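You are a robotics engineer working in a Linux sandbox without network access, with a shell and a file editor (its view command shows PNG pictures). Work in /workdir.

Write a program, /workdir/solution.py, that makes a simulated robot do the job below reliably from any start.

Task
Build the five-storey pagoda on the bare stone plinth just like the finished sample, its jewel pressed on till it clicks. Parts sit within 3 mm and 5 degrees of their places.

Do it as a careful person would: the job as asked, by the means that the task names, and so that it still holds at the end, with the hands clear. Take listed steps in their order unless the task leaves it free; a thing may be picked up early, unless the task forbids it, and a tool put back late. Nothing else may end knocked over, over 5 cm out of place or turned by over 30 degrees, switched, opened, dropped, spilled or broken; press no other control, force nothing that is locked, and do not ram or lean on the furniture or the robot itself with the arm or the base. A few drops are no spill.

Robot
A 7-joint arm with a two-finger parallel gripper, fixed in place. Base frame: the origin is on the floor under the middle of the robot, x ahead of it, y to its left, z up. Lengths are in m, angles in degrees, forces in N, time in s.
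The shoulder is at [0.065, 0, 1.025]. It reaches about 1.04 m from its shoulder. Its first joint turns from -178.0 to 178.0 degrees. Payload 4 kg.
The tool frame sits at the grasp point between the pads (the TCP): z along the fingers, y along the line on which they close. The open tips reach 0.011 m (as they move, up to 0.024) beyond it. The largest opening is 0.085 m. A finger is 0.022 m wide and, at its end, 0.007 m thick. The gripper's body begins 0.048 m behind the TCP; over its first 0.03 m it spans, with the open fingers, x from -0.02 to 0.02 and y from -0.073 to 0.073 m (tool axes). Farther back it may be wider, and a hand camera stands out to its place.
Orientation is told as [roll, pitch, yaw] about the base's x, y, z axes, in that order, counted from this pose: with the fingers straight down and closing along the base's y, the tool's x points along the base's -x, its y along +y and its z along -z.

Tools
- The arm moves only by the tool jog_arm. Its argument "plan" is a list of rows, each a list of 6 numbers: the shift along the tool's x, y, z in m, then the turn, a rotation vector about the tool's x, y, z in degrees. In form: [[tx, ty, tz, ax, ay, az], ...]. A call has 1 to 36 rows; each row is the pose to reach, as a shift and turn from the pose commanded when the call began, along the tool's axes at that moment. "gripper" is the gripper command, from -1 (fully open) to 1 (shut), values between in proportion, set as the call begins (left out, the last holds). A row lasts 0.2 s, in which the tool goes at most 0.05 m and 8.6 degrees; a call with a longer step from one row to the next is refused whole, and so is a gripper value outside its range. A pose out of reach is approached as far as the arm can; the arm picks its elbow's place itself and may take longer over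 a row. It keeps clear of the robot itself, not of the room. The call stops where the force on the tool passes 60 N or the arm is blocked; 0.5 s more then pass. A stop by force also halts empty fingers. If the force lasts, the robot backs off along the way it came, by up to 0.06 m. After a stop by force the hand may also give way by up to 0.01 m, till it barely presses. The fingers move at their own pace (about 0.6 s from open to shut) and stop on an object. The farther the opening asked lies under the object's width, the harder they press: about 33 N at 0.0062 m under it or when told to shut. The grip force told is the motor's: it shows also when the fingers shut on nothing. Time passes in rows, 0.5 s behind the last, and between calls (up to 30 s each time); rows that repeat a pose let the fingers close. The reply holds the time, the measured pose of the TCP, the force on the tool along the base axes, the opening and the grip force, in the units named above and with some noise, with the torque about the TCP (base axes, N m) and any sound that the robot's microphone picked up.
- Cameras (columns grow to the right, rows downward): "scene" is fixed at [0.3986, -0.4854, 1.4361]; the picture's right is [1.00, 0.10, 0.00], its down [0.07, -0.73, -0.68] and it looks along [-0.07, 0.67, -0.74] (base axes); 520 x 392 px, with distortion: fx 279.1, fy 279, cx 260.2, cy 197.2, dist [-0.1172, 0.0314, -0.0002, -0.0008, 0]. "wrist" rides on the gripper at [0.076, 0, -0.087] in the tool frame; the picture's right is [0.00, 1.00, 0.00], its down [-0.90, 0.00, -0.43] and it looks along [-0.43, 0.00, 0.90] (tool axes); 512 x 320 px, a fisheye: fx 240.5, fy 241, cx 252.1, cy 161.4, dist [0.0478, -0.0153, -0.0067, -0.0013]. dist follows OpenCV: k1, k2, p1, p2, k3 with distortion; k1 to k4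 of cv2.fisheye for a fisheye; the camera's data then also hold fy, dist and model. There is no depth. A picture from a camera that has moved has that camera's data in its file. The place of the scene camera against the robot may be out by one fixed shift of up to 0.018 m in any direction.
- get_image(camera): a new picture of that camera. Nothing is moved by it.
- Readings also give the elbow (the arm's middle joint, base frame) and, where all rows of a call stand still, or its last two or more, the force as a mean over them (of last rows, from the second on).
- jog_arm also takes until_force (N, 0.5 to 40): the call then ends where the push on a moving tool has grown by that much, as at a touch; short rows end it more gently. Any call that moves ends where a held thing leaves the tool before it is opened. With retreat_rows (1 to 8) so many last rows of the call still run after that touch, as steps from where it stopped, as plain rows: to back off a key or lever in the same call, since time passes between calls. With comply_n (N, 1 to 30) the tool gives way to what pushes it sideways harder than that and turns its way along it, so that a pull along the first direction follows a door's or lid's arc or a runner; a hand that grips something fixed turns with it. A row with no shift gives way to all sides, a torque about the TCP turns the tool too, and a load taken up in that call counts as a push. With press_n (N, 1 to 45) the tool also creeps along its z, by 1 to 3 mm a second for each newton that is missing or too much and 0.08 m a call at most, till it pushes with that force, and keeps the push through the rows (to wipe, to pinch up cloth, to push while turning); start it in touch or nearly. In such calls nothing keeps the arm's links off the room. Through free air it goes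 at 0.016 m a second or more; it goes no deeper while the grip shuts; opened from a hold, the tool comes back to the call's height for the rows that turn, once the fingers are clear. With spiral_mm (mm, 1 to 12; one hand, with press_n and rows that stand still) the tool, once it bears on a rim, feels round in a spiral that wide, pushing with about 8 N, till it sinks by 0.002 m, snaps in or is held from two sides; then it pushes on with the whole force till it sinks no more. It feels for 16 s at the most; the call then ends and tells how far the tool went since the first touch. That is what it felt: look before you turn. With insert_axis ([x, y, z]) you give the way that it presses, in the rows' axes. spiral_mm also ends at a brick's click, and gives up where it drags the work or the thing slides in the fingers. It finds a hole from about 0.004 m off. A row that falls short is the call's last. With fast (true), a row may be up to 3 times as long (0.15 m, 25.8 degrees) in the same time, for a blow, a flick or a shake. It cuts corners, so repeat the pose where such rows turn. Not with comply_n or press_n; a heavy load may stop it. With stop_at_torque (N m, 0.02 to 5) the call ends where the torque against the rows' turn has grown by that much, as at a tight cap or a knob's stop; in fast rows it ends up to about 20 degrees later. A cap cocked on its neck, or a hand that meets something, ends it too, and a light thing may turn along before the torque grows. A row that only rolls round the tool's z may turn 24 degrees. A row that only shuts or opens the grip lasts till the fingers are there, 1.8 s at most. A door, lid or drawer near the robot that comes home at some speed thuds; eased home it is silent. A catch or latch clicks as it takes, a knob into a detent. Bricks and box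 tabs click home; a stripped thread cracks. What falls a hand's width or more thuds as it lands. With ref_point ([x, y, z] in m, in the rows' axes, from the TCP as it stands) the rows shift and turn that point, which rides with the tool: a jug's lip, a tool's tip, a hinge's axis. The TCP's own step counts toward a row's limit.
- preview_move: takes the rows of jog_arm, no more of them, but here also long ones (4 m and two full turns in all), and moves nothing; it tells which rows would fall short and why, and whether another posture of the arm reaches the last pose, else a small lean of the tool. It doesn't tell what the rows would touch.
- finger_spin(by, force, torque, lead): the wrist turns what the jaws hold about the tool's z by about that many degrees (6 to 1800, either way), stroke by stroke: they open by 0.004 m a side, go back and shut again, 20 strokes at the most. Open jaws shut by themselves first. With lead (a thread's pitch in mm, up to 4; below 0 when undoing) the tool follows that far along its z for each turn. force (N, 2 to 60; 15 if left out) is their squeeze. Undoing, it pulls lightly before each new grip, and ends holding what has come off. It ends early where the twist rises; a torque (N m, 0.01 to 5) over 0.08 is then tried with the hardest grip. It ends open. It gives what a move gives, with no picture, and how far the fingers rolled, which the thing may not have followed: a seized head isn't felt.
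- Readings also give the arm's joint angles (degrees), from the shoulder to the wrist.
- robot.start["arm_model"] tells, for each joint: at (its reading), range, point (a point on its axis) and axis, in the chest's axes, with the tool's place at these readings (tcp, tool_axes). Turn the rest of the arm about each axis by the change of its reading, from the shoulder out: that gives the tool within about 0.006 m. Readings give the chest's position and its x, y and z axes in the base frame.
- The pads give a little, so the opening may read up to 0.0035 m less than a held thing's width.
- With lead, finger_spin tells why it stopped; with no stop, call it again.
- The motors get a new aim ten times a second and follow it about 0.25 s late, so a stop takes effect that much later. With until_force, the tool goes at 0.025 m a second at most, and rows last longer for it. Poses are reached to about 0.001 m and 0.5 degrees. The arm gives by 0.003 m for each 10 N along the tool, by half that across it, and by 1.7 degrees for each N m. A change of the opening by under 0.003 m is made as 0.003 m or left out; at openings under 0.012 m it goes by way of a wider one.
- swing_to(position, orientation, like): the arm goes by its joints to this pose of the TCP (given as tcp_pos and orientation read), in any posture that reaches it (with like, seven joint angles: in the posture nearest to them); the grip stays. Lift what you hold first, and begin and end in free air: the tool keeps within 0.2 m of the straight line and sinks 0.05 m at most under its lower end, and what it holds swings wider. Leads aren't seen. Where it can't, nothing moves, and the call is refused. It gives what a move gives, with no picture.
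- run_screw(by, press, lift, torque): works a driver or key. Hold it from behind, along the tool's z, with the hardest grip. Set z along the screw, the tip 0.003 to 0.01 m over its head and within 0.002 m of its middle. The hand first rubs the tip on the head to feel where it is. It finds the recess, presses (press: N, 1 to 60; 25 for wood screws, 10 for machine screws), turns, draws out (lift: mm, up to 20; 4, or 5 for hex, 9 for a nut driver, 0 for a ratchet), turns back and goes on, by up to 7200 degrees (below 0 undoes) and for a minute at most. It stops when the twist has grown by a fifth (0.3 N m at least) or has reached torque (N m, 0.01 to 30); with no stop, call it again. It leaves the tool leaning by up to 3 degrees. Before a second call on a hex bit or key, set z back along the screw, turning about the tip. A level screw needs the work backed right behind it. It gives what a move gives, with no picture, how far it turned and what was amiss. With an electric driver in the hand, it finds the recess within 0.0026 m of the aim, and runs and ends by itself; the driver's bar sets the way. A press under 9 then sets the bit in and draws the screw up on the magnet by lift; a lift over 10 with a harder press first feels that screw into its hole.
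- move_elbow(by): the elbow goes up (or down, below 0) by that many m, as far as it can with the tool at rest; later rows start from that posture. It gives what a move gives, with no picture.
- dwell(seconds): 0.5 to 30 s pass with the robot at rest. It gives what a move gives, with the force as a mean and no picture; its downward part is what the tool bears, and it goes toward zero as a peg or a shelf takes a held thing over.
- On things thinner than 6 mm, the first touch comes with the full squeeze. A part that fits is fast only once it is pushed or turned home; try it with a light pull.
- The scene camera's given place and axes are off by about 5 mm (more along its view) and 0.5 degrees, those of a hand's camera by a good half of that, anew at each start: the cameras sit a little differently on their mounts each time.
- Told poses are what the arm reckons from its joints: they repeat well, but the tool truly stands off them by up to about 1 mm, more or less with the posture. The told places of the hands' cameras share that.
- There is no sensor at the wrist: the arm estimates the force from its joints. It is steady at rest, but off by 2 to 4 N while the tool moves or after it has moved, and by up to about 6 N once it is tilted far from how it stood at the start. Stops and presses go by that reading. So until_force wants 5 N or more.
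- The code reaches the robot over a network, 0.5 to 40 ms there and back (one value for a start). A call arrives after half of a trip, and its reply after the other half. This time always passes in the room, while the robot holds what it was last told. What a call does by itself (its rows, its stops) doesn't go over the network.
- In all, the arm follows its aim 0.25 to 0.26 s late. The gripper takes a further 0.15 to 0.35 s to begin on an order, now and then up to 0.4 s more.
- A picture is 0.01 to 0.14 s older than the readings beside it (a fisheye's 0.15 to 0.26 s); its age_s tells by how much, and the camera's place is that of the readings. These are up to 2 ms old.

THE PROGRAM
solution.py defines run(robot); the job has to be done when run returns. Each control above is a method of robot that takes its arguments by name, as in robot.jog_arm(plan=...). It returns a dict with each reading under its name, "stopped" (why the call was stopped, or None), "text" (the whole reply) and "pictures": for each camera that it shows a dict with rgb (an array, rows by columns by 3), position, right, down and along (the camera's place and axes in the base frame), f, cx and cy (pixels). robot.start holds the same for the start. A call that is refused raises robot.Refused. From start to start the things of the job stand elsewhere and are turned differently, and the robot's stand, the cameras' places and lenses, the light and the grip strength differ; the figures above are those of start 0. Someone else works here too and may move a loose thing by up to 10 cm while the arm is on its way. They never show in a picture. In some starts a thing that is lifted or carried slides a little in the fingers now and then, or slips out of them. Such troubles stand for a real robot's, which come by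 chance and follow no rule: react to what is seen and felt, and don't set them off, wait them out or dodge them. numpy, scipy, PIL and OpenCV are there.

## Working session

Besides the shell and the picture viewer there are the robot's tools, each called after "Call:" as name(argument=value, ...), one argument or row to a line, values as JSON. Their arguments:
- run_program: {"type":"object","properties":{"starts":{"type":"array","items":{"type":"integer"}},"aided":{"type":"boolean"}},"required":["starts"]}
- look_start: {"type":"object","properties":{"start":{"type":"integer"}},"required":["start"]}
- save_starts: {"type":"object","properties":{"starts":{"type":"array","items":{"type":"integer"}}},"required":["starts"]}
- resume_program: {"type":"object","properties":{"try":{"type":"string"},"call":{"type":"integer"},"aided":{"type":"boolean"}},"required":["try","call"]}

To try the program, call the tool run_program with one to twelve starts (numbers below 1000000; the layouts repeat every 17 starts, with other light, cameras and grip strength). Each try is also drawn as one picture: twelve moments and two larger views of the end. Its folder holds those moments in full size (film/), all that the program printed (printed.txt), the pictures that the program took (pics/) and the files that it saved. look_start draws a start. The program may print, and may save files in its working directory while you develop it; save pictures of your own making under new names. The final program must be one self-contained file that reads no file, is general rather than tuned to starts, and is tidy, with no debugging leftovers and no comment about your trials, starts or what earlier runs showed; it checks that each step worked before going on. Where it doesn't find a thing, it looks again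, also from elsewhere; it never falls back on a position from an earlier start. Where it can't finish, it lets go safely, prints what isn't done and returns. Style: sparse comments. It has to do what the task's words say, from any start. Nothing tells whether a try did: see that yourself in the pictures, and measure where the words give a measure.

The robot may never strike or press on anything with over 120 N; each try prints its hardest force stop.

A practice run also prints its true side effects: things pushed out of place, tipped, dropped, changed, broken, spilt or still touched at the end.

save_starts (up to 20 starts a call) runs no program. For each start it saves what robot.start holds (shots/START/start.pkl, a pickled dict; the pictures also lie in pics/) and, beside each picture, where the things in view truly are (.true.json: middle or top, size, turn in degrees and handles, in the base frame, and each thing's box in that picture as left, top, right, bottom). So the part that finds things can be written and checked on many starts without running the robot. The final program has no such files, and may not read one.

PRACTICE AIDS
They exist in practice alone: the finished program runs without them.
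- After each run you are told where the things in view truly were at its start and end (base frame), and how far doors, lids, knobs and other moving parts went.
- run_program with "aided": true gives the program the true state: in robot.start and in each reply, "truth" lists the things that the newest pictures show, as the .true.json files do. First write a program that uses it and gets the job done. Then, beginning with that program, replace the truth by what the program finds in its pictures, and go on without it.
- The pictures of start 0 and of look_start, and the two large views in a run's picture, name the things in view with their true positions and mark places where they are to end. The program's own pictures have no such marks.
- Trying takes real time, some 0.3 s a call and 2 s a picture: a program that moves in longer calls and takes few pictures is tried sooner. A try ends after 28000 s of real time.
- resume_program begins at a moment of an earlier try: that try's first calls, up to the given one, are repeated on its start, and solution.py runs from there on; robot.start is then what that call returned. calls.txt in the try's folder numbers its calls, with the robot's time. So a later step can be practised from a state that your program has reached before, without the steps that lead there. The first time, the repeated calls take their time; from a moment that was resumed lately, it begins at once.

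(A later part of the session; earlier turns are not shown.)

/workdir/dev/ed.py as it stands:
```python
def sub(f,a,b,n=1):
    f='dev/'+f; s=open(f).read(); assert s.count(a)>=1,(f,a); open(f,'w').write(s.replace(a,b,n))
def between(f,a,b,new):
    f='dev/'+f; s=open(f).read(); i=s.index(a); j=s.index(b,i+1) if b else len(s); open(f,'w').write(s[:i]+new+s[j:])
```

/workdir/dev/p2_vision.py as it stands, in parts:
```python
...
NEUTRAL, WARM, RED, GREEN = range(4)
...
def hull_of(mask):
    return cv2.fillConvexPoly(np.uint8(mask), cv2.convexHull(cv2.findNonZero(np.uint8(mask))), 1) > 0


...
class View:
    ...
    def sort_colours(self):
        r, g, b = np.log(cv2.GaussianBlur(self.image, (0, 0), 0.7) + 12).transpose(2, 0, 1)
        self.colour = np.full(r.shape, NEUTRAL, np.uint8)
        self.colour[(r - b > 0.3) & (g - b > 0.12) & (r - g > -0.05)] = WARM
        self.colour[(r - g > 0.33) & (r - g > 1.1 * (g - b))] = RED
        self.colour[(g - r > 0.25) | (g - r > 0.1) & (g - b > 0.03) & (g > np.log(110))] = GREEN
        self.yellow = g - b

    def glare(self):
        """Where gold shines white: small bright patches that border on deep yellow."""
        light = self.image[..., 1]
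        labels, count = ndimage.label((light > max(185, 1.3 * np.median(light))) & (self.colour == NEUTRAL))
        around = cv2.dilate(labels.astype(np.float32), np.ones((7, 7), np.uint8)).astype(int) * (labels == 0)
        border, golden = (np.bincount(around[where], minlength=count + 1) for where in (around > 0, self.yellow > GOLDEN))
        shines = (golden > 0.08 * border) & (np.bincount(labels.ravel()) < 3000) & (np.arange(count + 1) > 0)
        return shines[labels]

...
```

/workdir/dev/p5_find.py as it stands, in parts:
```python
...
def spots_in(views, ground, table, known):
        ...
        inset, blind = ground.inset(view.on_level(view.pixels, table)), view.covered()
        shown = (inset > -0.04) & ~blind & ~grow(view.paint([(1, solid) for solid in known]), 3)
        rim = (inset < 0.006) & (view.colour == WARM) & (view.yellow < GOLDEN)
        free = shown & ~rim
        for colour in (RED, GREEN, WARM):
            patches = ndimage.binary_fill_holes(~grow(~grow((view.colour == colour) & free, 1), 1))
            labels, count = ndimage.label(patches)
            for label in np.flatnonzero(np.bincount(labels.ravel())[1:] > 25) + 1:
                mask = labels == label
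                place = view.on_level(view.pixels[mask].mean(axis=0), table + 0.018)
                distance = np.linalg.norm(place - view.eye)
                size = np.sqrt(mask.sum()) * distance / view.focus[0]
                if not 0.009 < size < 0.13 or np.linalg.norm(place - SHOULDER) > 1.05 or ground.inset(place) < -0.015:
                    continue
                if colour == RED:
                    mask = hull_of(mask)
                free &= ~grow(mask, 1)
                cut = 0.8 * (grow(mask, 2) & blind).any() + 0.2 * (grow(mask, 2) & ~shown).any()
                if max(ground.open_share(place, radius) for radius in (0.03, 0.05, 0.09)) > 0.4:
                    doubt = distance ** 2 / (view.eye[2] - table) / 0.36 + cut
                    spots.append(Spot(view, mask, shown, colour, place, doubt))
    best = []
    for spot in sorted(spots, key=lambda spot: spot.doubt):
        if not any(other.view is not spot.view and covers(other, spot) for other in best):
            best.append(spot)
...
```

View /tmp/m.png

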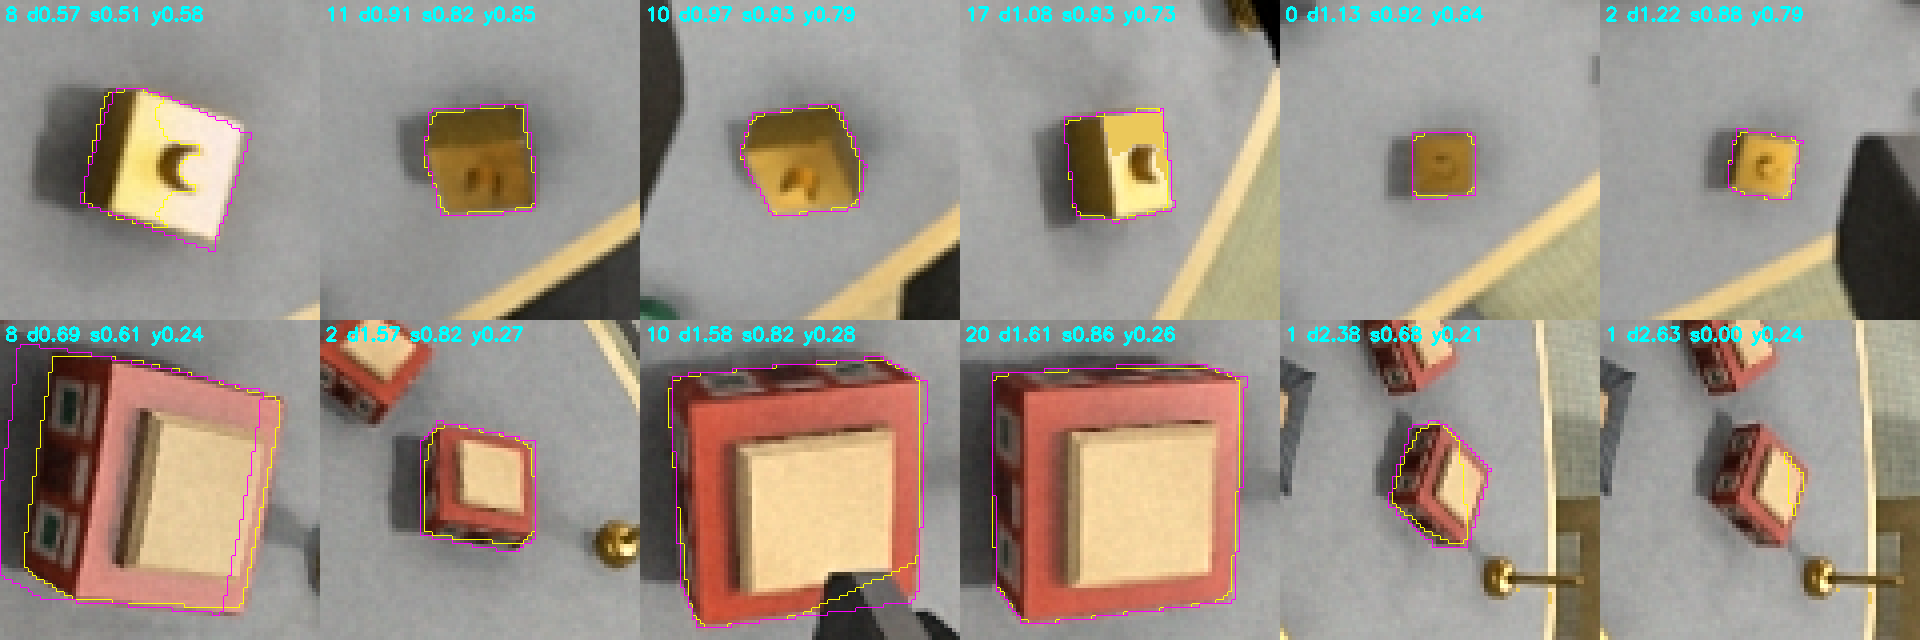

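```bash
cd /workdir && python - <<'E'
import sys; sys.path.insert(0,'dev')
from ed import *
f='p2_vision.py'
sub(f,'''        self.colour[(r - g > 0.33) & (r - g > 1.1 * (g - b))] = RED
        self.colour[(g - r > 0.25) | (g - r > 0.1) & (g - b > 0.03) & (g > np.log(110))] = GREEN
''','''        sheen = g > np.log(120)
        self.colour[(r - g > 0.33) & (r - g > 1.1 * (g - b)) | sheen & (r - g > 0.17) & (r - g > 2.2 * (g - b))] = RED
        self.colour[(g - r > 0.25) | sheen & (g - r > 0.1) & (g - b > 0.03)] = GREEN
''')
sub(f,'golden > 0.08 * border','golden > 0.03 * border')
f='p5_find.py'
sub(f,'''                mask = labels == label
''','''                mask = hull_of(labels == label) if colour == RED else labels == label
''')
sub(f,'''                if colour == RED:
                    mask = hull_of(mask)
''','')
E
python /tmp/v6.py; for d in runs/025_start*; do grep "^==\|^  fit" $d/trace.txt | awk '/^==/{n=$2"_"$3; k=0} /fit/{k++; if ($(NF-2)<0.72 || $(NF-1)<0.85) printf "%s#%d %s %s | ", n,k,$(NF-2),$(NF-1)} END{print ""}'; done;  python dev/t_survey.py runs/025_start* runs/023_start[45678] runs/022_start[13] | sed 's/stray.*//'
```

```text
8 [481.2  28.7 730.4] [-0.  -0.   9.4]
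11 [481.   29.5 730.4] [ 0.  -0.   5.6]
10 [481.2  29.3 730.4] [ 0.  -0.   9.4]
17 [480.9  28.1 730.4] [-0.  -0.   8.3]
0 [480.6  29.5 730.4] [-0.   0.  10.8]
2 [481.   28.4 730.4] [-0.  0. 11.]
8 [757.1  39.3 732.2] [ 0.   0.  14.9]
2 [755.2  40.7 732.2] [ 0.   0.  14.5]
10 [756.6  38.8 732.2] [ 0. -0. 14.]
20 [756.9  39.3 732.2] [ 0.  -0.  14.9]
1 [756.8  38.5 732.2] [ 0.   0.  15.7]
0 [755.1  39.8 732.2] [ 0.   0.  16.1]

largest_storey#1 0.46 0.72 | largest_storey#2 0.38 0.65 | largest_roof#2 0.03 0.00 | large_storey#2 0.67 0.93 | small_storey#2 0.63 0.93 | lotus_collar#2 0.67 0.87 | 
largest_storey#2 0.60 0.88 | medium_storey#2 0.60 0.93 | 
largest_storey#2 0.44 0.88 | largest_roof#2 0.69 0.96 | largest_roof#1 0.71 0.96 | medium_storey#2 0.67 0.98 | medium_roof#1 0.70 0.97 | medium_roof#1 0.69 0.95 | medium_roof#2 0.66 0.95 | small_storey#2 0.57 0.85 | small_roof#1 0.56 0.97 | smallest_roof#1 0.69 0.96 | nine-ring_sleeve#1 0.70 0.92 | nine-ring_sleeve#2 0.66 0.96 | nine-ring_sleeve#1 0.70 0.90 | 
medium_roof#2 0.71 0.97 | small_storey#2 0.61 0.89 | 

largest_storey#2 0.57 0.89 | largest_roof#1 0.65 0.98 | largest_roof#2 0.69 0.98 | large_roof#1 0.61 0.98 | large_roof#2 0.62 0.99 | medium_storey#2 0.70 0.93 | medium_roof#1 0.68 0.97 | medium_roof#2 0.69 0.95 | small_roof#1 0.65 0.96 | small_roof#2 0.66 0.94 | smallest_roof#1 0.67 0.97 | smallest_roof#2 0.46 0.98 | spire_foot#2 0.65 0.96 | 
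largest_storey#2 0.62 0.90 | 
medium_storey#2 0.66 0.92 | medium_roof#1 0.67 0.98 | smallest_storey#2 0.67 0.87 | smallest_roof#2 0.71 0.96 | 
025_start10 4 wide: red 5 of 17 missing ['medium storey', 'small storey', 'smallest roof', 'flame ornament'] wrong [] 
025_start11 21 wide: red 5 of 19 missing [] wrong [] 
025_start12 23 wide: red 5 of 17 missing [] wrong [] 
025_start13 24 wide: red 5 of 17 missing [] wrong [] 
025_start14 25 wide: red 5 of 17 missing [] wrong [] 
025_start15 21 wide: red 5 of 18 missing [] wrong [] 
025_start16 21 wide: red 5 of 17 missing [] wrong [] 
025_start2 21 wide: red 5 of 17 missing [] wrong [] 
025_start9 23 wide: red 5 of 17 missing [] wrong [] 
023_start4 20 wide: red 5 of 17 missing [] wrong [] 
023_start5 21 wide: red 5 of 17 missing [] wrong [] 
023_start6 22 wide: red 5 of 17 missing [] wrong [] 
023_start7 27 wide: red 8 of 20 missing [] wrong [] 
023_start8 22 wide: red 6 of 18 missing [] wrong [] 
022_start1 19 wide: red 5 of 16 missing [] wrong [] 
022_start3 21 wide: red 5 of 17 missing [] wrong [] 
```

View /tmp/m.png

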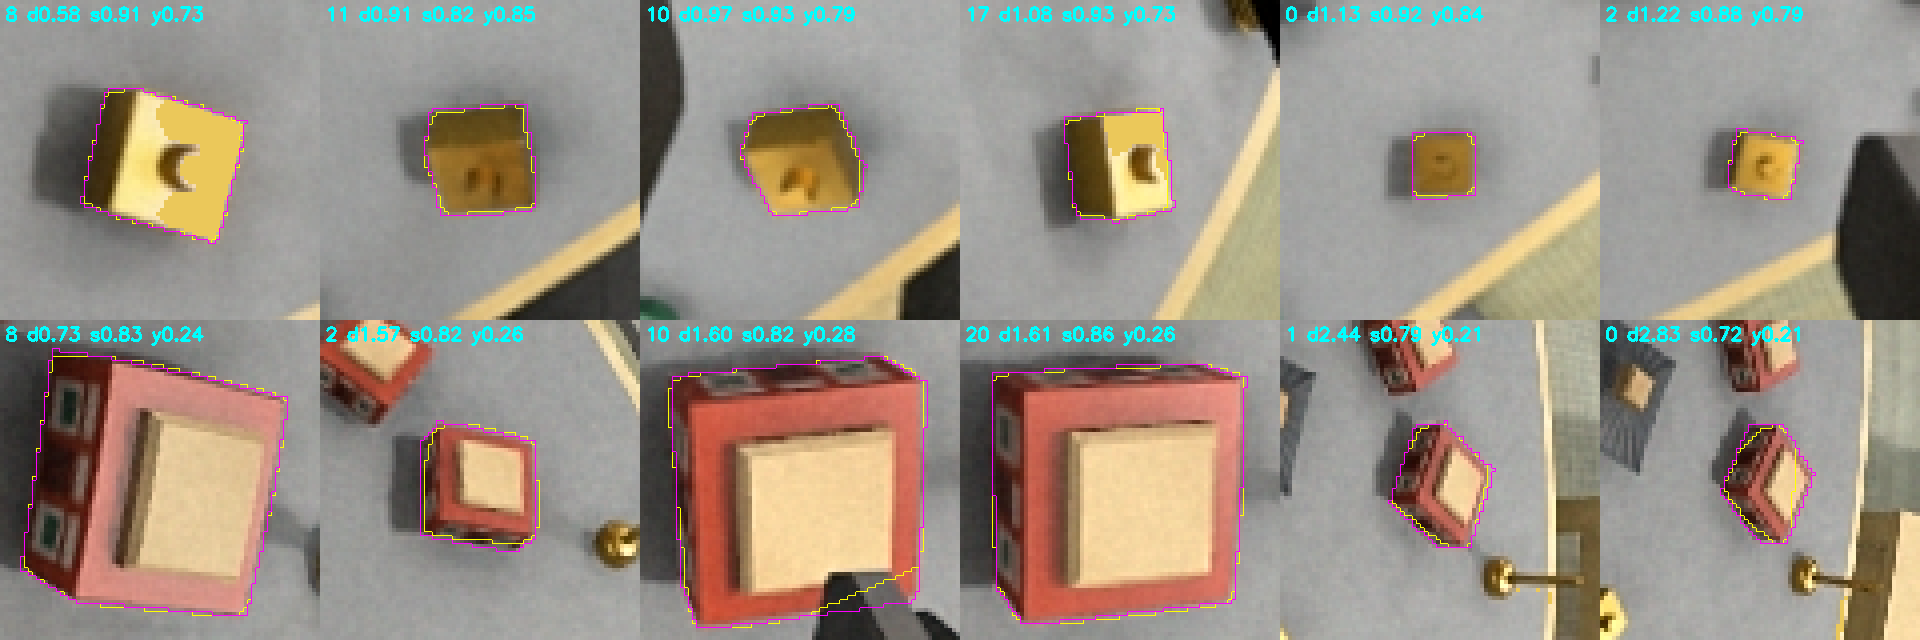

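```bash
cd /workdir && wc -l dev/p*.py && cat dev/p6_bench.py
```

```text
  161 dev/p1_kit.py
  269 dev/p2_vision.py
   29 dev/p3a_hand.py
  162 dev/p3b_arm.py
  123 dev/p4_space.py
  218 dev/p5_find.py
  204 dev/p6_bench.py
  448 dev/p7_job.py
    9 dev/pics.py
 1623 total
# ---------------------------------------------------------------- the workbench

def near_any(place, others):
    return any(np.linalg.norm(place - other) < 0.03 for other in others)


@dataclass
class Load:
    """A part in the fingers."""
    part: Part
    width: float
    origin: np.ndarray          # the tool's pose when it was taken
    hold: np.ndarray            # its pose in the tool frame
    sight: np.ndarray = None    # the same, as the camera makes it out
    quality: float = 0          # of that sight


class Bench:
    """Knows where everything is, keeps that up to date, and moves the arm clear of it."""

    def __init__(self, robot):
        self.robot, self.arm = robot, Arm(robot)
        self.scene = robot.start["pictures"]["scene"]
        self.table, self.mount = TABLE_GUESS, np.zeros(6)
        self.tint = self.ground = None
        self.surveyed = False
        self.poses = {}         # of the parts that stand on the table or on the tower
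        self.built = []
        self.handled = set()
        self.load = None
        self.hint = None        # where a lost part is likely to be
        self.strays = []        # places of patches that are no part
        self.tower_views = []   # taken since the last part went on
        self.tower_in_doubt = False
        self.bumps = 0

    def space(self, without=()):
        all_known = len(self.poses) + (self.load is not None) == len(KIT)
        floor = self.table + (0.002 if all_known else 0.085)
        placed = [(part, T) for part, T in self.poses.items() if part not in without]
        return Space(self.table, floor, self.ground, np.array(self.scene["position"]), placed)

    def spheres(self):
        hand = hand_spheres(self.arm.opening)
        return hand if self.load is None else np.r_[hand, load_spheres(self.load.part, self.load.hold)]

    def layers(self, parts):
        return [layer for part in parts if part in self.poses for layer in posed(part, self.poses[part])]

    def solids(self, parts):
        return [solid for _, solid in self.layers(parts)]

    def holding(self):
        return self.load is not None and not self.arm.dropped and self.arm.opening > self.load.width - 0.004

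    def check_grip(self):
        if self.load is not None and not self.holding():
            raise Setback(f"the {self.load.part.name} slipped out")

    def move(self, way, step=0.03):
        arrived = self.arm.follow(way, step)
        print("   go", np.array(way[-1]), len(way), self.arm.reading["joint angles"], self.arm.reading["stopped"] or "")  # DBG
        self.check_grip()
        if not arrived:
            self.bumps += bool(self.arm.reading["stopped"])
            raise (Setback if self.bumps < 3 else Trouble)("the arm did not arrive")

    def go(self, tool):
        radius = None if self.load is None else 1.1 * self.load.part.half
        self.move(self.space().route(stance_of(self.arm.tool), stance_of(tool), self.spheres(), radius))

    def picture(self):
        return self.robot.get_image(camera="wrist")["pictures"]["wrist"], hand_solids(self.arm.tool, self.arm.opening)

    def look(self):
        picture, hand = self.picture()
        return View(picture, self.tint, self.mount, hand)

    def look_at(self, place, standoff=0.1, turn=0, tilt=5):
        """Takes a picture of a place from an easy, clear pose near the one asked for."""
        tools, wishes = [], []
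        for swing, slope, extra in product(range(-120, 121, 20), range(0, 51, 10), (0, 0.03, 0.07, 0.13, 0.2)):
            tool = hand_at(place, azimuth(place) + swing, slope)
            tools.append(tool @ frame([-0.015, 0, -standoff - extra]))
            wishes.append(abs(swing - turn) / 80 + abs(slope - tilt) / 25 + extra / 0.04)
        costs = self.space().cost(tools, self.spheres(), 0.03) + wishes
        if costs.min() > 100:
            raise Setback("no clear viewpoint")
        self.go(tools[costs.argmin()])
        view = self.look()
        if standoff <= 0.1:
            view.aim = place
        return view

    def find_table(self):
        """Turns to the table on which the red storeys stand, and gives its map and the first views of it."""
        def overview(facing):
            return hand_at(SHOULDER + heading(facing) * 0.45 + UP * 0.03, facing, 25)

        arm, along = self.arm, np.array(self.scene["along"])
        facing = azimuth(arm.tool[:3, 3])
        arm.follow([stance_of(shifted(arm.tool, UP * max(0, 1.06 - arm.tool[2, 3])))])
        arm.grip(FULL_OPENING)
        arm.unwind(overview(facing))
        aim = azimuth(self.scene["position"] + along * (self.table - self.scene["position"][2]) / along[2])
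        for turn in (0, 40, -40, 80, -80):
            arm.sweep(overview(aim + turn))
            picture, hand = self.picture()
            self.tint = mat_tint(picture["rgb"])
            if self.tint is None:
                continue
            views = [View(picture, self.tint, self.mount, hand)]
            facing = Ground(views, self.table).facing
            for side in (0, -25, 25):
                arm.sweep(overview(facing + side))
                views.append(self.look())
            ground = Ground(views, self.table)
            spots = spots_in(views, ground, self.table, [])
            if sum(spot.colour == RED for spot in spots) >= 3:
                ground.mark_tall([(spot.place, 0.05) for spot in spots])
                return ground, views
        raise Trouble("the table was not found")

    def survey(self):
        self.ground, wide = self.find_table()
        views = list(wide)
        self.sort_out(views)
        self.search(PLINTH)
        plinth = self.poses[PLINTH][:3, 3] + UP * 0.02
        for turn, tilt in ((90, 0), (40, 30), (-40, 30), (-90, 0)):
            with suppress(Setback):
                views.append(self.look_at(plinth, 0.09, turn, tilt))
        self.mount, self.table = calibrate(views[len(wide):], self.poses, self.table)
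        for view in views:
            view.remount(self.mount)
        self.ground, self.poses = Ground(views, self.table), {}
        self.sort_out(views)
        self.ground.mark_tall([(T[:3, 3], part.radius) for part, T in self.poses.items()])
        for part in KIT:
            self.search(part)
        self.ground.mark_tall([(T[:3, 3], part.radius) for part, T in self.poses.items()])
        self.built, self.surveyed = [PLINTH], True

    def sort_out(self, views):
        """Looks closely at each patch that no known part accounts for, and notes which part it is."""
        visited = [view.aim for view in views if view.aim is not None]
        while True:
            spots = spots_in(views, self.ground, self.table, self.solids(KIT))
            unclear = [spot.place for spot in spots if spot.doubt > 1 and not near_any(spot.place, visited)]
            if not unclear:
                break
            visited.append(min(unclear, key=lambda place: np.linalg.norm(place - self.arm.tool[:3, 3])))
            with suppress(Setback):
                views.append(self.look_at(visited[-1]))
        clear = [spot for spot in spots if spot.doubt < 1.4]
        if self.built and len(self.poses) > len(KIT) - 4:
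            for spot in clear:
                with suppress(Setback):
                    spot.other_views = [self.look_at(spot.place, 0.07, turn, 0) for turn in (-50, 50)]
        found = identify(clear, [part for part in KIT if part not in self.poses], self.table, self.handled)
        self.poses.update(found)
        print("  sorted", len(views), len(spots), len(clear), [p.name for p in found])  # DBG

    def search(self, part):
        """Looks for a part where it was lost, then all over the table from changing viewpoints."""
        ground = self.ground
        middle, front = ([ground.out * (ground.near + depth) + ground.across * side + UP * self.table
                          for side in np.linspace(ground.ends[0] + 0.18, ground.ends[1] - 0.18, count)]
                         for depth, count in ((0.13, 4), (-0.02, 6)))
        rounds = [([self.hint], 0.17, 0), ([self.hint], 0.15, 70)] if self.hint is not None else []
        rounds += [(middle, 0.2, 0), (front[::-1], 0.14, 0), (middle, 0.16, 50), (middle[::-1], 0.16, -50)]
        for places, standoff, turn in rounds:
            if part in self.poses:
                return
            views = []
            for place in places:
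                with suppress(Setback):
                    views.append(self.look_at(place, standoff, turn, 15))
                    self.forget_moved(views[-1])
            self.sort_out(views)
        if part not in self.poses:
            raise Trouble(f"the {part.name} was not found on the table")

    def forget_moved(self, view):
        """Strikes off the loose parts whose places are in plain view and empty."""
        for part in [part for part in self.poses if part not in self.built]:
            T = self.poses[part]
            if np.linalg.norm(T[:3, 3] - view.eye) > 0.4 or not view.inside(view.project(T[:3, 3]), 25):
                continue
            if filled_share(view, part, T, self.solids(other for other in KIT if other is not part)) < 0.35:
                print("  moved", part.name)  # DBG
                self.hint = self.poses.pop(part)[:3, 3]

    def check_surroundings(self, part, view):
        """Strikes off all loose parts if something new stands near this one."""
        place = self.poses[part][:3, 3]
        for spot in spots_in([view], self.ground, self.table, self.solids(KIT)):
            print("  stray", spot.place, spot.mask.sum(), spot.doubt)  # DBG
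            if np.linalg.norm(spot.place - place) < part.radius + 0.08 and not near_any(spot.place, self.strays):
                self.strays.append(spot.place)
                self.poses, self.hint = {known: self.poses[known] for known in self.built}, None
                raise Setback(f"something new stands near the {part.name}")
```

```bash
cd /workdir && cat dev/p7_job.py
```

```text
# ---------------------------------------------------------------- building

def grip_at(part, T, facing, tilt):
    """The tool pose that holds a part with the lowest corner of the pads at its floor."""
    tool = hand_at([0, 0, 0], facing, tilt)
    behind = max(4, 11 - 12 * np.sin(np.radians(tilt))) * MM
    corner = T[:3, 3] + UP * part.floor - heading(facing) * behind
    return shifted(tool, corner + tool[:3, 0] * 11 * MM - tool[:3, 2] * tip_reach(part.grip))


def grip_facings(part, T):
    return yaw_of(T) + part.grip_turn + np.arange(0, 360, 90 if part.square else 15)


def turning_grip(part, T, facing, tilt, end_tilt):
    """The deepest grip that clears the table at both tilts, and the TCP's height over it at the second."""
    tool, end = hand_at([0, 0, 0], facing, tilt), hand_at([0, 0, 0], facing, end_tilt)
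    corners = apply(tool, np.array([(x * MM, 0, tip_reach(2 * part.half)) for x in (-11, 11)]))
    vertices = np.concatenate([solid for _, solid in posed(part, T)])
    ups = UP, apply(tool @ np.linalg.inv(end), UP)
    heights = [1.8 * MM - (corners @ up).min() for up in ups]
    levels = [(vertices @ up).min() + height for up, height in zip(ups, heights)]
    return shifted(tool, np.linalg.solve([*ups, tool[:3, 1]], [*levels, T[:3, 3] @ tool[:3, 1]])), heights[1]


class Builder(Bench):
    HOVER = 0.078

    def __init__(self, robot):
        super().__init__(robot)
        self.setbacks = Counter()   # for each height of the tower
        self.flame_turns = 0

    def new_angle(self):
        """After a setback the hand comes from another side, so that the camera sees things in another light."""
        return (0, 0, 70, -70)[self.setbacks[len(self.built)] % 4]

    def seat(self):
        """Where the next part belongs, and how far it has to be lowered over the top of the tower."""
        below = self.built[-1]
        position = apply(self.poses[below], UP * below.rise)
        top = max(solid[:, 2].max() for solid in self.solids(self.built))
        return upright(position, yaw_of(self.poses[PLINTH])), top - position[2]

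    def plan_grip(self, part):
        """The tilt, the facings on the table and on the tower, and the opening that suit both ends best."""
        seat, depth = self.seat()
        ends = (self.poses[part], self.space([part]), self.HOVER), (seat, self.space([part, *self.built]), depth + 0.02)
        plans = []
        for tilt, spare in product(range(0, 57, 7), (0.02, 0.01)):
            spheres, total, facings = hand_spheres(part.grip + spare), tilt / 20 + 0.01 / spare, []
            for T, space, rise in ends:
                options = grip_facings(part, T)
                tools = [grip_at(part, T, facing, tilt) for facing in options]
                costs = sum(space.cost([shifted(tool, UP * rise * share) for tool in tools], spheres) for share in (0, 1))
                costs += np.abs(wrap(options - azimuth(T[:3, 3]) - self.new_angle())) / (50 if self.new_angle() else 150)
                total += costs.min()
                facings.append(options[costs.argmin()])
            plans.append((total, tilt, *facings, part.grip + spare))
        print("  plan", np.array(min(plans)))  # DBG
        if min(plans)[0] > 250:
            raise Trouble(f"the hand cannot get at the {part.name}")
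        return min(plans)[1:]

    def lost(self, part, why):
        self.hint = self.poses.pop(part)[:3, 3]
        return Setback(f"the {part.name} {why}")

    def recheck(self, part, view, shift):
        """Refines a loose part's pose, or strikes it off if it is no longer there."""
        found = fit_on_table([view], part, self.poses[part], shift, (2 + shift, 3, 2))
        filled = filled_share(view, part, found.pose, self.solids(other for other in KIT if other is not part))
        print("  fit", show(footing(part, found.pose)), "%.2f %.2f" % (found.quality, filled), found.sought)  # DBG
        if found.quality < 0.4 or filled < 0.6:
            raise self.lost(part, "is not where it was")
        self.poses[part] = found.pose

    def take(self, part, grip, width, opening):
        """Shuts the fingers on a loose part. The grip is the tool's pose in the part's frame."""
        arm = self.arm

        def above(height):
            return shifted(self.poses[part] @ grip, UP * height)

        self.go(above(self.HOVER))
        view = self.look()
        self.recheck(part, view, 4)
        self.forget_moved(view)
        self.check_surroundings(part, view)
        self.handled.add(part)
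        arm.grip(opening)
        self.move([stance_of(above(self.HOVER - 0.012))])
        if arm.feel(above(0.008), 8, 0.005) or arm.feel(above(0), 8, 0.003) and (arm.tool - above(0))[2, 3] > 0.002:
            raise self.lost(part, "has something in the fingers' way")
        report(arm, "down", above(0))  # DBG
        self.recheck(part, self.look(), 2)
        arm.grip(0)
        report(arm, "shut")  # DBG
        if abs(arm.opening - width) > 0.003:
            raise self.lost(part, "was not gripped")
        tool, T = arm.tool, self.poses.pop(part)
        hold = np.linalg.inv(grip)
        hold[:3, 3] = apply(np.linalg.inv(tool), T[:3, 3]) * [1, 0, 1]
        self.load = Load(part, width, tool, hold)

    def pick(self, part):
        """Takes an upright part off the table and gives the yaw that it is to be placed with."""
        tilt, facing, place_facing, opening = self.plan_grip(part)
        T = self.poses[part]
        self.take(part, np.linalg.inv(T) @ grip_at(part, T, facing, tilt), part.grip, opening)
        load, tool = self.load, self.arm.tool
        sight = fit([self.look()], part.layers, tool @ load.hold, spread(1, 1, 1, 1, 1, 0.5), (4, 2.5, 2))
        load.sight, load.quality = np.linalg.inv(tool) @ sight.pose, sight.quality
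        print("  sight", show(np.linalg.inv(load.hold) @ load.sight), "%.2f" % sight.quality, sight.sought)  # DBG
        self.move([stance_of(shifted(tool, UP * 0.03))], 0.012)
        return place_facing - facing + yaw_of(T)

    def plan_turn(self, part):
        """The tool poses that take a fallen part and set it down a quarter turn nearer to upright.

        Where there is no room for that, they only move it into the open with its top away from the robot."""
        T, space = self.poses[part], self.space([part])
        base, lean = footing(part, T), lean_of(T)
        spheres = hand_spheres(2 * part.half + 0.014)
        places = self.ground.cells[::8, ::8].reshape(-1, 3) * [1, 1, 0] + UP * self.table
        places = places[(space.clutter(places, part.half + 0.035) == 0) & (np.linalg.norm(places - SHOULDER, axis=1) < 0.78)]
        places = places[np.argsort(np.linalg.norm(places - base[:3, 3], axis=1))[:60]]
        ends = np.array([(*place, 0, 0, azimuth(place) + swing) for place in places for swing in range(-105, 106, 15)])
        if not len(ends):
            raise Trouble(f"there is no room to stand the {part.name} up")
        travel = np.linalg.norm(ends[:, :3] - base[:3, 3], axis=1) * 4
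        plans = []
        for aside, tilt in product(range(0, 360, 90 if lean > 135 else 180), (-25, -15, -5, 10, 25, 40, 60, 70)):
            facing, way = yaw_of(base) + aside, -1 if aside == 180 and lean < 135 else 1
            for turn, wish in ((min(lean, 180 - lean / 2), 0), (min(lean, 180 - lean / 2) - 12, 0.7), (0, 12)):
                grip, height = turning_grip(part, T, facing, tilt, tilt + way * (turn or 60))
                if not -30 < tilt + way * turn < 76:
                    continue
                stances = ends + [0, 0, height if turn else grip[2, 3] - self.table, 0, tilt + way * turn, 0]
                costs = space.cost(tools_of(stances), spheres) + travel
                if not turn:
                    costs += np.abs(wrap(stances[:, 5] - aside - azimuth(stances))) / 30
                start = space.cost([grip, shifted(grip, UP * self.HOVER)], spheres).sum() + max(-tilt, 0) / 20
                plans.append((start + wish + costs.min(), grip, tools_of(stances)[costs.argmin()]))
        cost, grip, end = min(plans, key=lambda plan: plan[0])
        print("  turn plan %.1f" % cost, stance_of(grip), stance_of(end))  # DBG
        if cost > 100:
            raise Trouble(f"the hand cannot get at the fallen {part.name}")
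        return grip, end

    def stand_up(self, part):
        grip, end = self.plan_turn(part)
        self.take(part, np.linalg.inv(self.poses[part]) @ grip, 2 * part.half, 2 * part.half + 0.014)
        self.move([stance_of(shifted(self.arm.tool, UP * 0.04))], 0.012)
        self.set_down(end)
        self.free_hand()

    def check_hold(self):
        """Looks at the part in the fingers, allows for a slide, and gives the view."""
        load, tool = self.load, self.arm.tool
        part = load.part
        self.check_grip()
        view = self.look()
        pads = upright(apply(tool @ load.hold, UP * (part.floor + 0.006)), stance_of(tool)[5])
        layers = posed(part, np.linalg.inv(pads) @ tool @ load.sight)
        fits = []
        for drop in np.r_[0, np.arange(0.003, part.height - part.floor, 0.003)]:
            fits.append(fit([view], layers, shifted(pads, -UP * drop), spread(0.03, 0.3, 2, 0.03, 1, 0.03), (4, 2.5, 2)))
            if fits[-1].quality > 0.85 * load.quality:
                break
        best = max(fits, key=lambda found: found.quality)
        slide = (pads - best.pose)[2, 3]
        print("  hold slide %.1f lean %.1f" % (slide * 1000, lean_of(best.pose)), "%.2f/%.2f" % (best.quality, load.quality), len(fits), self.arm.opening)  # DBG
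        if not -0.0025 < slide < 0.001 and best.quality > 0.6 * load.quality:
            lower = np.linalg.inv(tool) @ shifted(tool, -UP * slide)
            load.hold, load.sight = lower @ load.hold, lower @ load.sight
        if best.quality < 0.5 * load.quality and part.height > 0.02 and part.kind != "roof" or lean_of(best.pose) > 4:
            raise Setback(f"the {part.name} turned in the fingers")
        return view

    def measure_top(self, views, shift=3):
        """Refines the pose of the tower's top (one part, or the mast with what is on it), if it is seen."""
        start = min(len(self.built) - 1, KIT.index(MAST))
        top = self.built[start:]
        base = self.poses[top[0]]
        layers = [layer for part in top for layer in posed(part, np.linalg.inv(base) @ self.poses[part])]
        beneath = self.layers(self.built[max(0, start - 4):start])
        sigma = spread(shift, shift, 0.5, 0.5, 0.5, 0.01) if top[0] is MAST else slack(top[0], shift, shift, 1)
        found = fit(views, layers, base, sigma, (2 * shift, 4, 2.5, 2), beneath)
        print("  top", show(found.pose), "%.2f" % found.quality, found.sought, "was", show(base))  # DBG
        if found.quality < 0.4:
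            return False
        for part in top:
            self.poses[part] = found.pose @ np.linalg.inv(base) @ self.poses[part]
        return True

    def top_is_there(self, views, shift=3):
        """Whether the last part shows in its place. One on the mast has to show by its own outline."""
        if not self.measure_top(views, shift):
            return False
        top = self.built[-1]
        if top.kind not in ("bead", "jewel"):
            return True
        T, beneath = self.poses[top], self.layers(self.built[-8:-1])
        own = max((fit(views, top.layers, upright(T[:3, 3], yaw_of(T) + turn), slack(top, 1, 8, 1), (3, 2.5, 2), beneath)
                   for turn in range(0, 90 if top.square else 1, 15)), key=lambda found: found.quality)
        print("  own", show(own.pose), "%.2f" % own.quality, own.sought)  # DBG
        self.poses[top] = upright(T[:3, 3], yaw_of(own.pose))
        return own.quality > 0.3

    def sight_tower(self, part, tool):
        """Brings the part beside the tower, over the bare mat, and checks both from there."""
        space, facing, here = self.space(), stance_of(tool)[5], self.arm.tool[:3, 3]
        options = list(product(range(70, 291, 20), np.arange(0.05, 0.12, 0.015), (0, 0.03)))
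        tools = np.array([shifted(tool, heading(facing + side) * (part.half + gap) + UP * rise) for side, gap, rise in options])
        wishes = [2 * (abs(side - 180) < 25) + 12 * gap + 20 * rise for side, gap, rise in options]
        costs = (space.cost(tools, self.spheres(), 0.03) + 3 * space.clutter(tools[:, :3, 3], 1.1 * part.half)
                 + 8 * np.linalg.norm((tools[:, :3, 3] - here)[:, :2], axis=1) + wishes)
        print("  station", options[costs.argmin()], "%.1f" % costs.min())  # DBG
        self.go(tools[costs.argmin()])
        view = self.check_hold()
        view.load = [solid for _, solid in posed(part, self.arm.tool @ self.load.hold)]
        before = self.poses[self.built[-1]]
        if not self.measure_top([view]):
            self.tower_in_doubt = True
            raise Setback("the top of the tower was not seen in its place")
        if np.linalg.norm((self.poses[self.built[-1]] - before)[:2, 3]) > 0.0025:
            self.tower_views = []
        self.tower_views.append(view)
        self.measure_top(self.tower_views)

    def check_tower(self):
        """Looks down at the part that has just been let go. The slim spire needs a look from both sides."""
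        self.tower_views = [] if MAST in self.built else [self.look()]
        self.tower_in_doubt = not (self.tower_views and self.top_is_there(self.tower_views))

    def lower(self, target):
        """Feels down to a pose, going where the chamfers lead. Gives the height that is left."""
        arm, aim = self.arm, target
        arm.clicked = False
        for force in (6, 10, 14):
            arm.feel(shifted(aim, -UP * 0.004), force, 0.002)
            report(arm, "in", target)  # DBG
            left = arm.tool[2, 3] - target[2, 3]
            if left < (0.003 if self.load.part is JEWEL else 0.002) or arm.clicked or arm.dropped:
                break
            aim = shifted(arm.tool, -UP * left)
        return left

    def centre(self):
        """Eases the seated part toward the plinth's axis, so that the play of the joints does not add up."""
        tool = self.arm.tool
        off_axis = (self.poses[PLINTH] - tool @ self.load.hold)[:3, 3] * [1, 1, 0]
        print("  off axis", off_axis * 1000)  # DBG
        if np.linalg.norm(off_axis) > 0.6 * MM:
            centred = shifted(tool, unit(off_axis) * min(np.linalg.norm(off_axis), 2 * MM))
            self.move([stance_of(shifted(end, UP * 1.5 * MM)) for end in (tool, centred)], MM)
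            self.lower(centred)

    def place(self, part, yaw):
        arm = self.arm
        quarter = yaw - yaw_of(self.poses[PLINTH])

        def tool_for(seat):
            return upright(seat[:3, 3], yaw_of(seat) + quarter) @ np.linalg.inv(self.load.hold)

        for _ in range(3):
            seat, depth = self.seat()
            self.sight_tower(part, shifted(tool_for(seat), UP * (depth + 0.02)))
            seat, depth = self.seat()
            if MAST in self.built:
                seat[:2, 3] = apply(self.poses[MAST], UP * MAST.height)[:2]
            target = tool_for(seat)
            self.move([stance_of(shifted(target, UP * (depth + 0.018)))])
            self.move([stance_of(shifted(target, UP * (depth + 0.007)))], 0.005)
            report(arm, "entry", shifted(target, UP * (depth + 0.007)))  # DBG
            left = self.lower(target)
            self.check_grip()
            if part is JEWEL and left < 0.004:
                arm.press((9, 12, 15))
                break
            if left < 0.0028 or arm.clicked:
                break
            arm.follow([stance_of(shifted(arm.tool, UP * (depth + 0.015)))], 0.01)
        else:
            raise Setback(f"the {part.name} did not go on")
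        if MAST not in self.built:
            self.centre()
        self.count_as_built()
        self.leave_tower(part.grip + 0.016, max(depth, part.height) + 0.025)

    def leave_tower(self, opening, rise):
        arm = self.arm
        arm.grip(opening)
        arm.follow([stance_of(shifted(arm.tool, UP * rise))], 0.012)
        arm.grip(FULL_OPENING)
        self.check_tower()

    def count_as_built(self):
        """Takes the load for the tower's new top, till a look shows otherwise."""
        part, T = self.load.part, self.arm.tool @ self.load.hold
        self.poses[part] = upright(self.seat()[0][:3, 3], yaw_of(T))
        self.built.append(part)
        self.load, self.tower_in_doubt = None, True

    def approach_top(self, tools, opening):
        """Goes over the easiest of these poses at the tower's top, and gives it."""
        costs = self.space(self.built).cost([shifted(tool, UP * 0.02) for tool in tools], hand_spheres(opening))
        wishes = [angle_between(tool[:3, 2], -UP) / 16 for tool in tools]
        tool = tools[np.argmin(costs + wishes)]
        self.go(shifted(tool, UP * 0.04))
        self.arm.grip(opening)
        return tool

    def flame_skew(self):
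        return wrap(yaw_of(self.poses[FLAME]) - yaw_of(self.poses[PLINTH]), 90)

    def turn_flame(self):
        """Takes hold of the flame ornament where it sits, and turns its fins square with the tower."""
        arm, T, opening = self.arm, self.poses[FLAME], FLAME.grip + 0.016
        self.flame_turns += 1
        grips = [grip_at(FLAME, T, facing, tilt) for facing in grip_facings(FLAME, T) for tilt in range(0, 43, 7)]
        tool = self.approach_top(grips, opening)
        arm.feel(tool, 8, 0.003)
        if (arm.tool - tool)[2, 3] < 0.002:
            arm.grip(0)
            squared = upright(T[:3, 3] + UP * MM, yaw_of(T) - self.flame_skew())
            arm.follow([stance_of(squared @ np.linalg.inv(T) @ tool)], turn=3)
        self.leave_tower(opening, 0.05)

    def press_jewel(self):
        """Presses with the shut fingers on a jewel that sits on the mast but has not clicked."""
        arm, peak = self.arm, apply(self.poses[JEWEL], UP * JEWEL.height)
        tips = frame([0, 0, -tip_reach(0)])
        tool = self.approach_top([hand_at(peak, azimuth(peak), tilt) @ tips for tilt in range(0, 50, 4)], 0)
        if arm.feel(shifted(tool, -UP * 0.004), 6, 0.001):
            arm.press((9, 13, 18, 24, 31, 40))
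        self.leave_tower(0, 0.03)
        if not arm.clicked:
            raise Setback("the jewel did not click")

    def inspect_tower(self):
        """Looks at the tower's top from both sides. A top part that is gone is struck off."""
        top = self.built[-1]
        place = apply(self.poses[top], UP * top.height)
        self.tower_views = views = [self.look_at(place, 0.05, turn, 0) for turn in (-50, 50)]
        self.tower_in_doubt = False
        if self.top_is_there(views, shift=5):
            return
        self.built.pop()
        if self.built and not self.measure_top(views):
            self.built.append(top)
            raise Trouble("the tower is not as it was built")
        raise self.lost(top, "is not in its place")

    def set_down(self, tool):
        """Sets the held part on the table, with the tool at about this pose, and lets go."""
        arm = self.arm
        self.go(shifted(tool, UP * 0.045))
        arm.feel(shifted(tool, -UP * 0.004), 6, 0.003)
        report(arm, "set down", tool)  # DBG
        self.hint, self.load = np.r_[arm.tool[:2, 3], self.table], None

    def free_hand(self):
        """Puts back what is still held, opens the fingers and lifts them clear."""
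        arm = self.arm
        for _ in range(3):
            if self.holding():
                with suppress(Setback):
                    self.set_down(self.load.origin)
        if self.holding():
            arm.feel(shifted(arm.tool, UP * (self.table - arm.tool[2, 3])), 6, 0.005)
        if self.load is not None:
            off_seat = (arm.tool @ self.load.hold - self.seat()[0])[:2, 3]
            if np.linalg.norm(off_seat) < 0.015:
                self.count_as_built()
            self.hint, self.load = np.r_[arm.tool[:2, 3], self.table], None
        if arm.reading["gripper_force"] > 5:
            arm.grip(arm.opening + 0.016)
        arm.follow([stance_of(shifted(arm.tool, UP * max(0.02, self.table + 0.125 - arm.tool[2, 3])))], 0.015)
        arm.grip(FULL_OPENING)

    def next_step(self):
        if not self.surveyed:
            self.survey()
            for part, T in self.poses.items():  # DBG
                print("   ", part.name, show(T))  # DBG
        elif self.tower_in_doubt:
            self.inspect_tower()
        elif self.built[-1:] == [FLAME] and abs(self.flame_skew()) > 2.5 and self.flame_turns < 3:
            self.turn_flame()
        elif JEWEL in self.built:
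            self.press_jewel()
        else:
            for part in KIT[len(self.built):]:
                self.search(part)
            self.built = self.built or [PLINTH]
            part = KIT[len(self.built)]
            self.robot.snapshot(self)  # DBG
            print("==", part.name, self.arm.reading["t"])  # DBG
            if lean_of(self.poses[part]) > 45:
                self.stand_up(part)
                raise Setback(f"the {part.name} had fallen over")
            self.place(part, self.pick(part))

    def still_to_do(self):
        jobs = [f"put on the {part.name}" for part in KIT[max(len(self.built), 1):]]
        return jobs + ["press the jewel home"] * (not self.arm.clicked) + ["check the tower's top"] * self.tower_in_doubt

    def build(self):
        while self.still_to_do():
            try:
                self.next_step()
            except (Setback, self.robot.Refused) as setback:
                self.setbacks[len(self.built)] += 1
                if self.setbacks[len(self.built)] > 12:
                    raise Trouble(setback) from None
                print(f"Trying again: {setback}.")
                self.free_hand()
                if self.arm.tangled:
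                    self.withdraw()

    def withdraw(self):
        """Takes the hand up and back toward the robot, and sets the wrist right."""
        facing = azimuth(self.arm.tool[:3, 3])
        rest = hand_at(SHOULDER + heading(facing) * 0.4 + UP * 0.16, facing, 25)
        if self.ground is not None:
            with suppress(Setback):
                self.go(rest)
        if self.arm.tangled and self.arm.tool[2, 3] > self.table + 0.4:
            self.arm.unwind(rest)


def run(robot):
    robot = Recorder(robot)  # DBG
    builder = Builder(robot)
    try:
        builder.build()
    except (Trouble, robot.Refused) as trouble:
        print(f"Stopped: {trouble}.")
    except Exception:  # DBG
        import traceback; print("E" + traceback.format_exc())  # DBG
    with suppress(robot.Refused):
        builder.free_hand()
        builder.withdraw()
    left = builder.still_to_do()
    print("Not done: " + ", ".join(left) + "." if left else "The pagoda is built and its jewel has clicked home.")
    robot.save(builder)  # DBG
```

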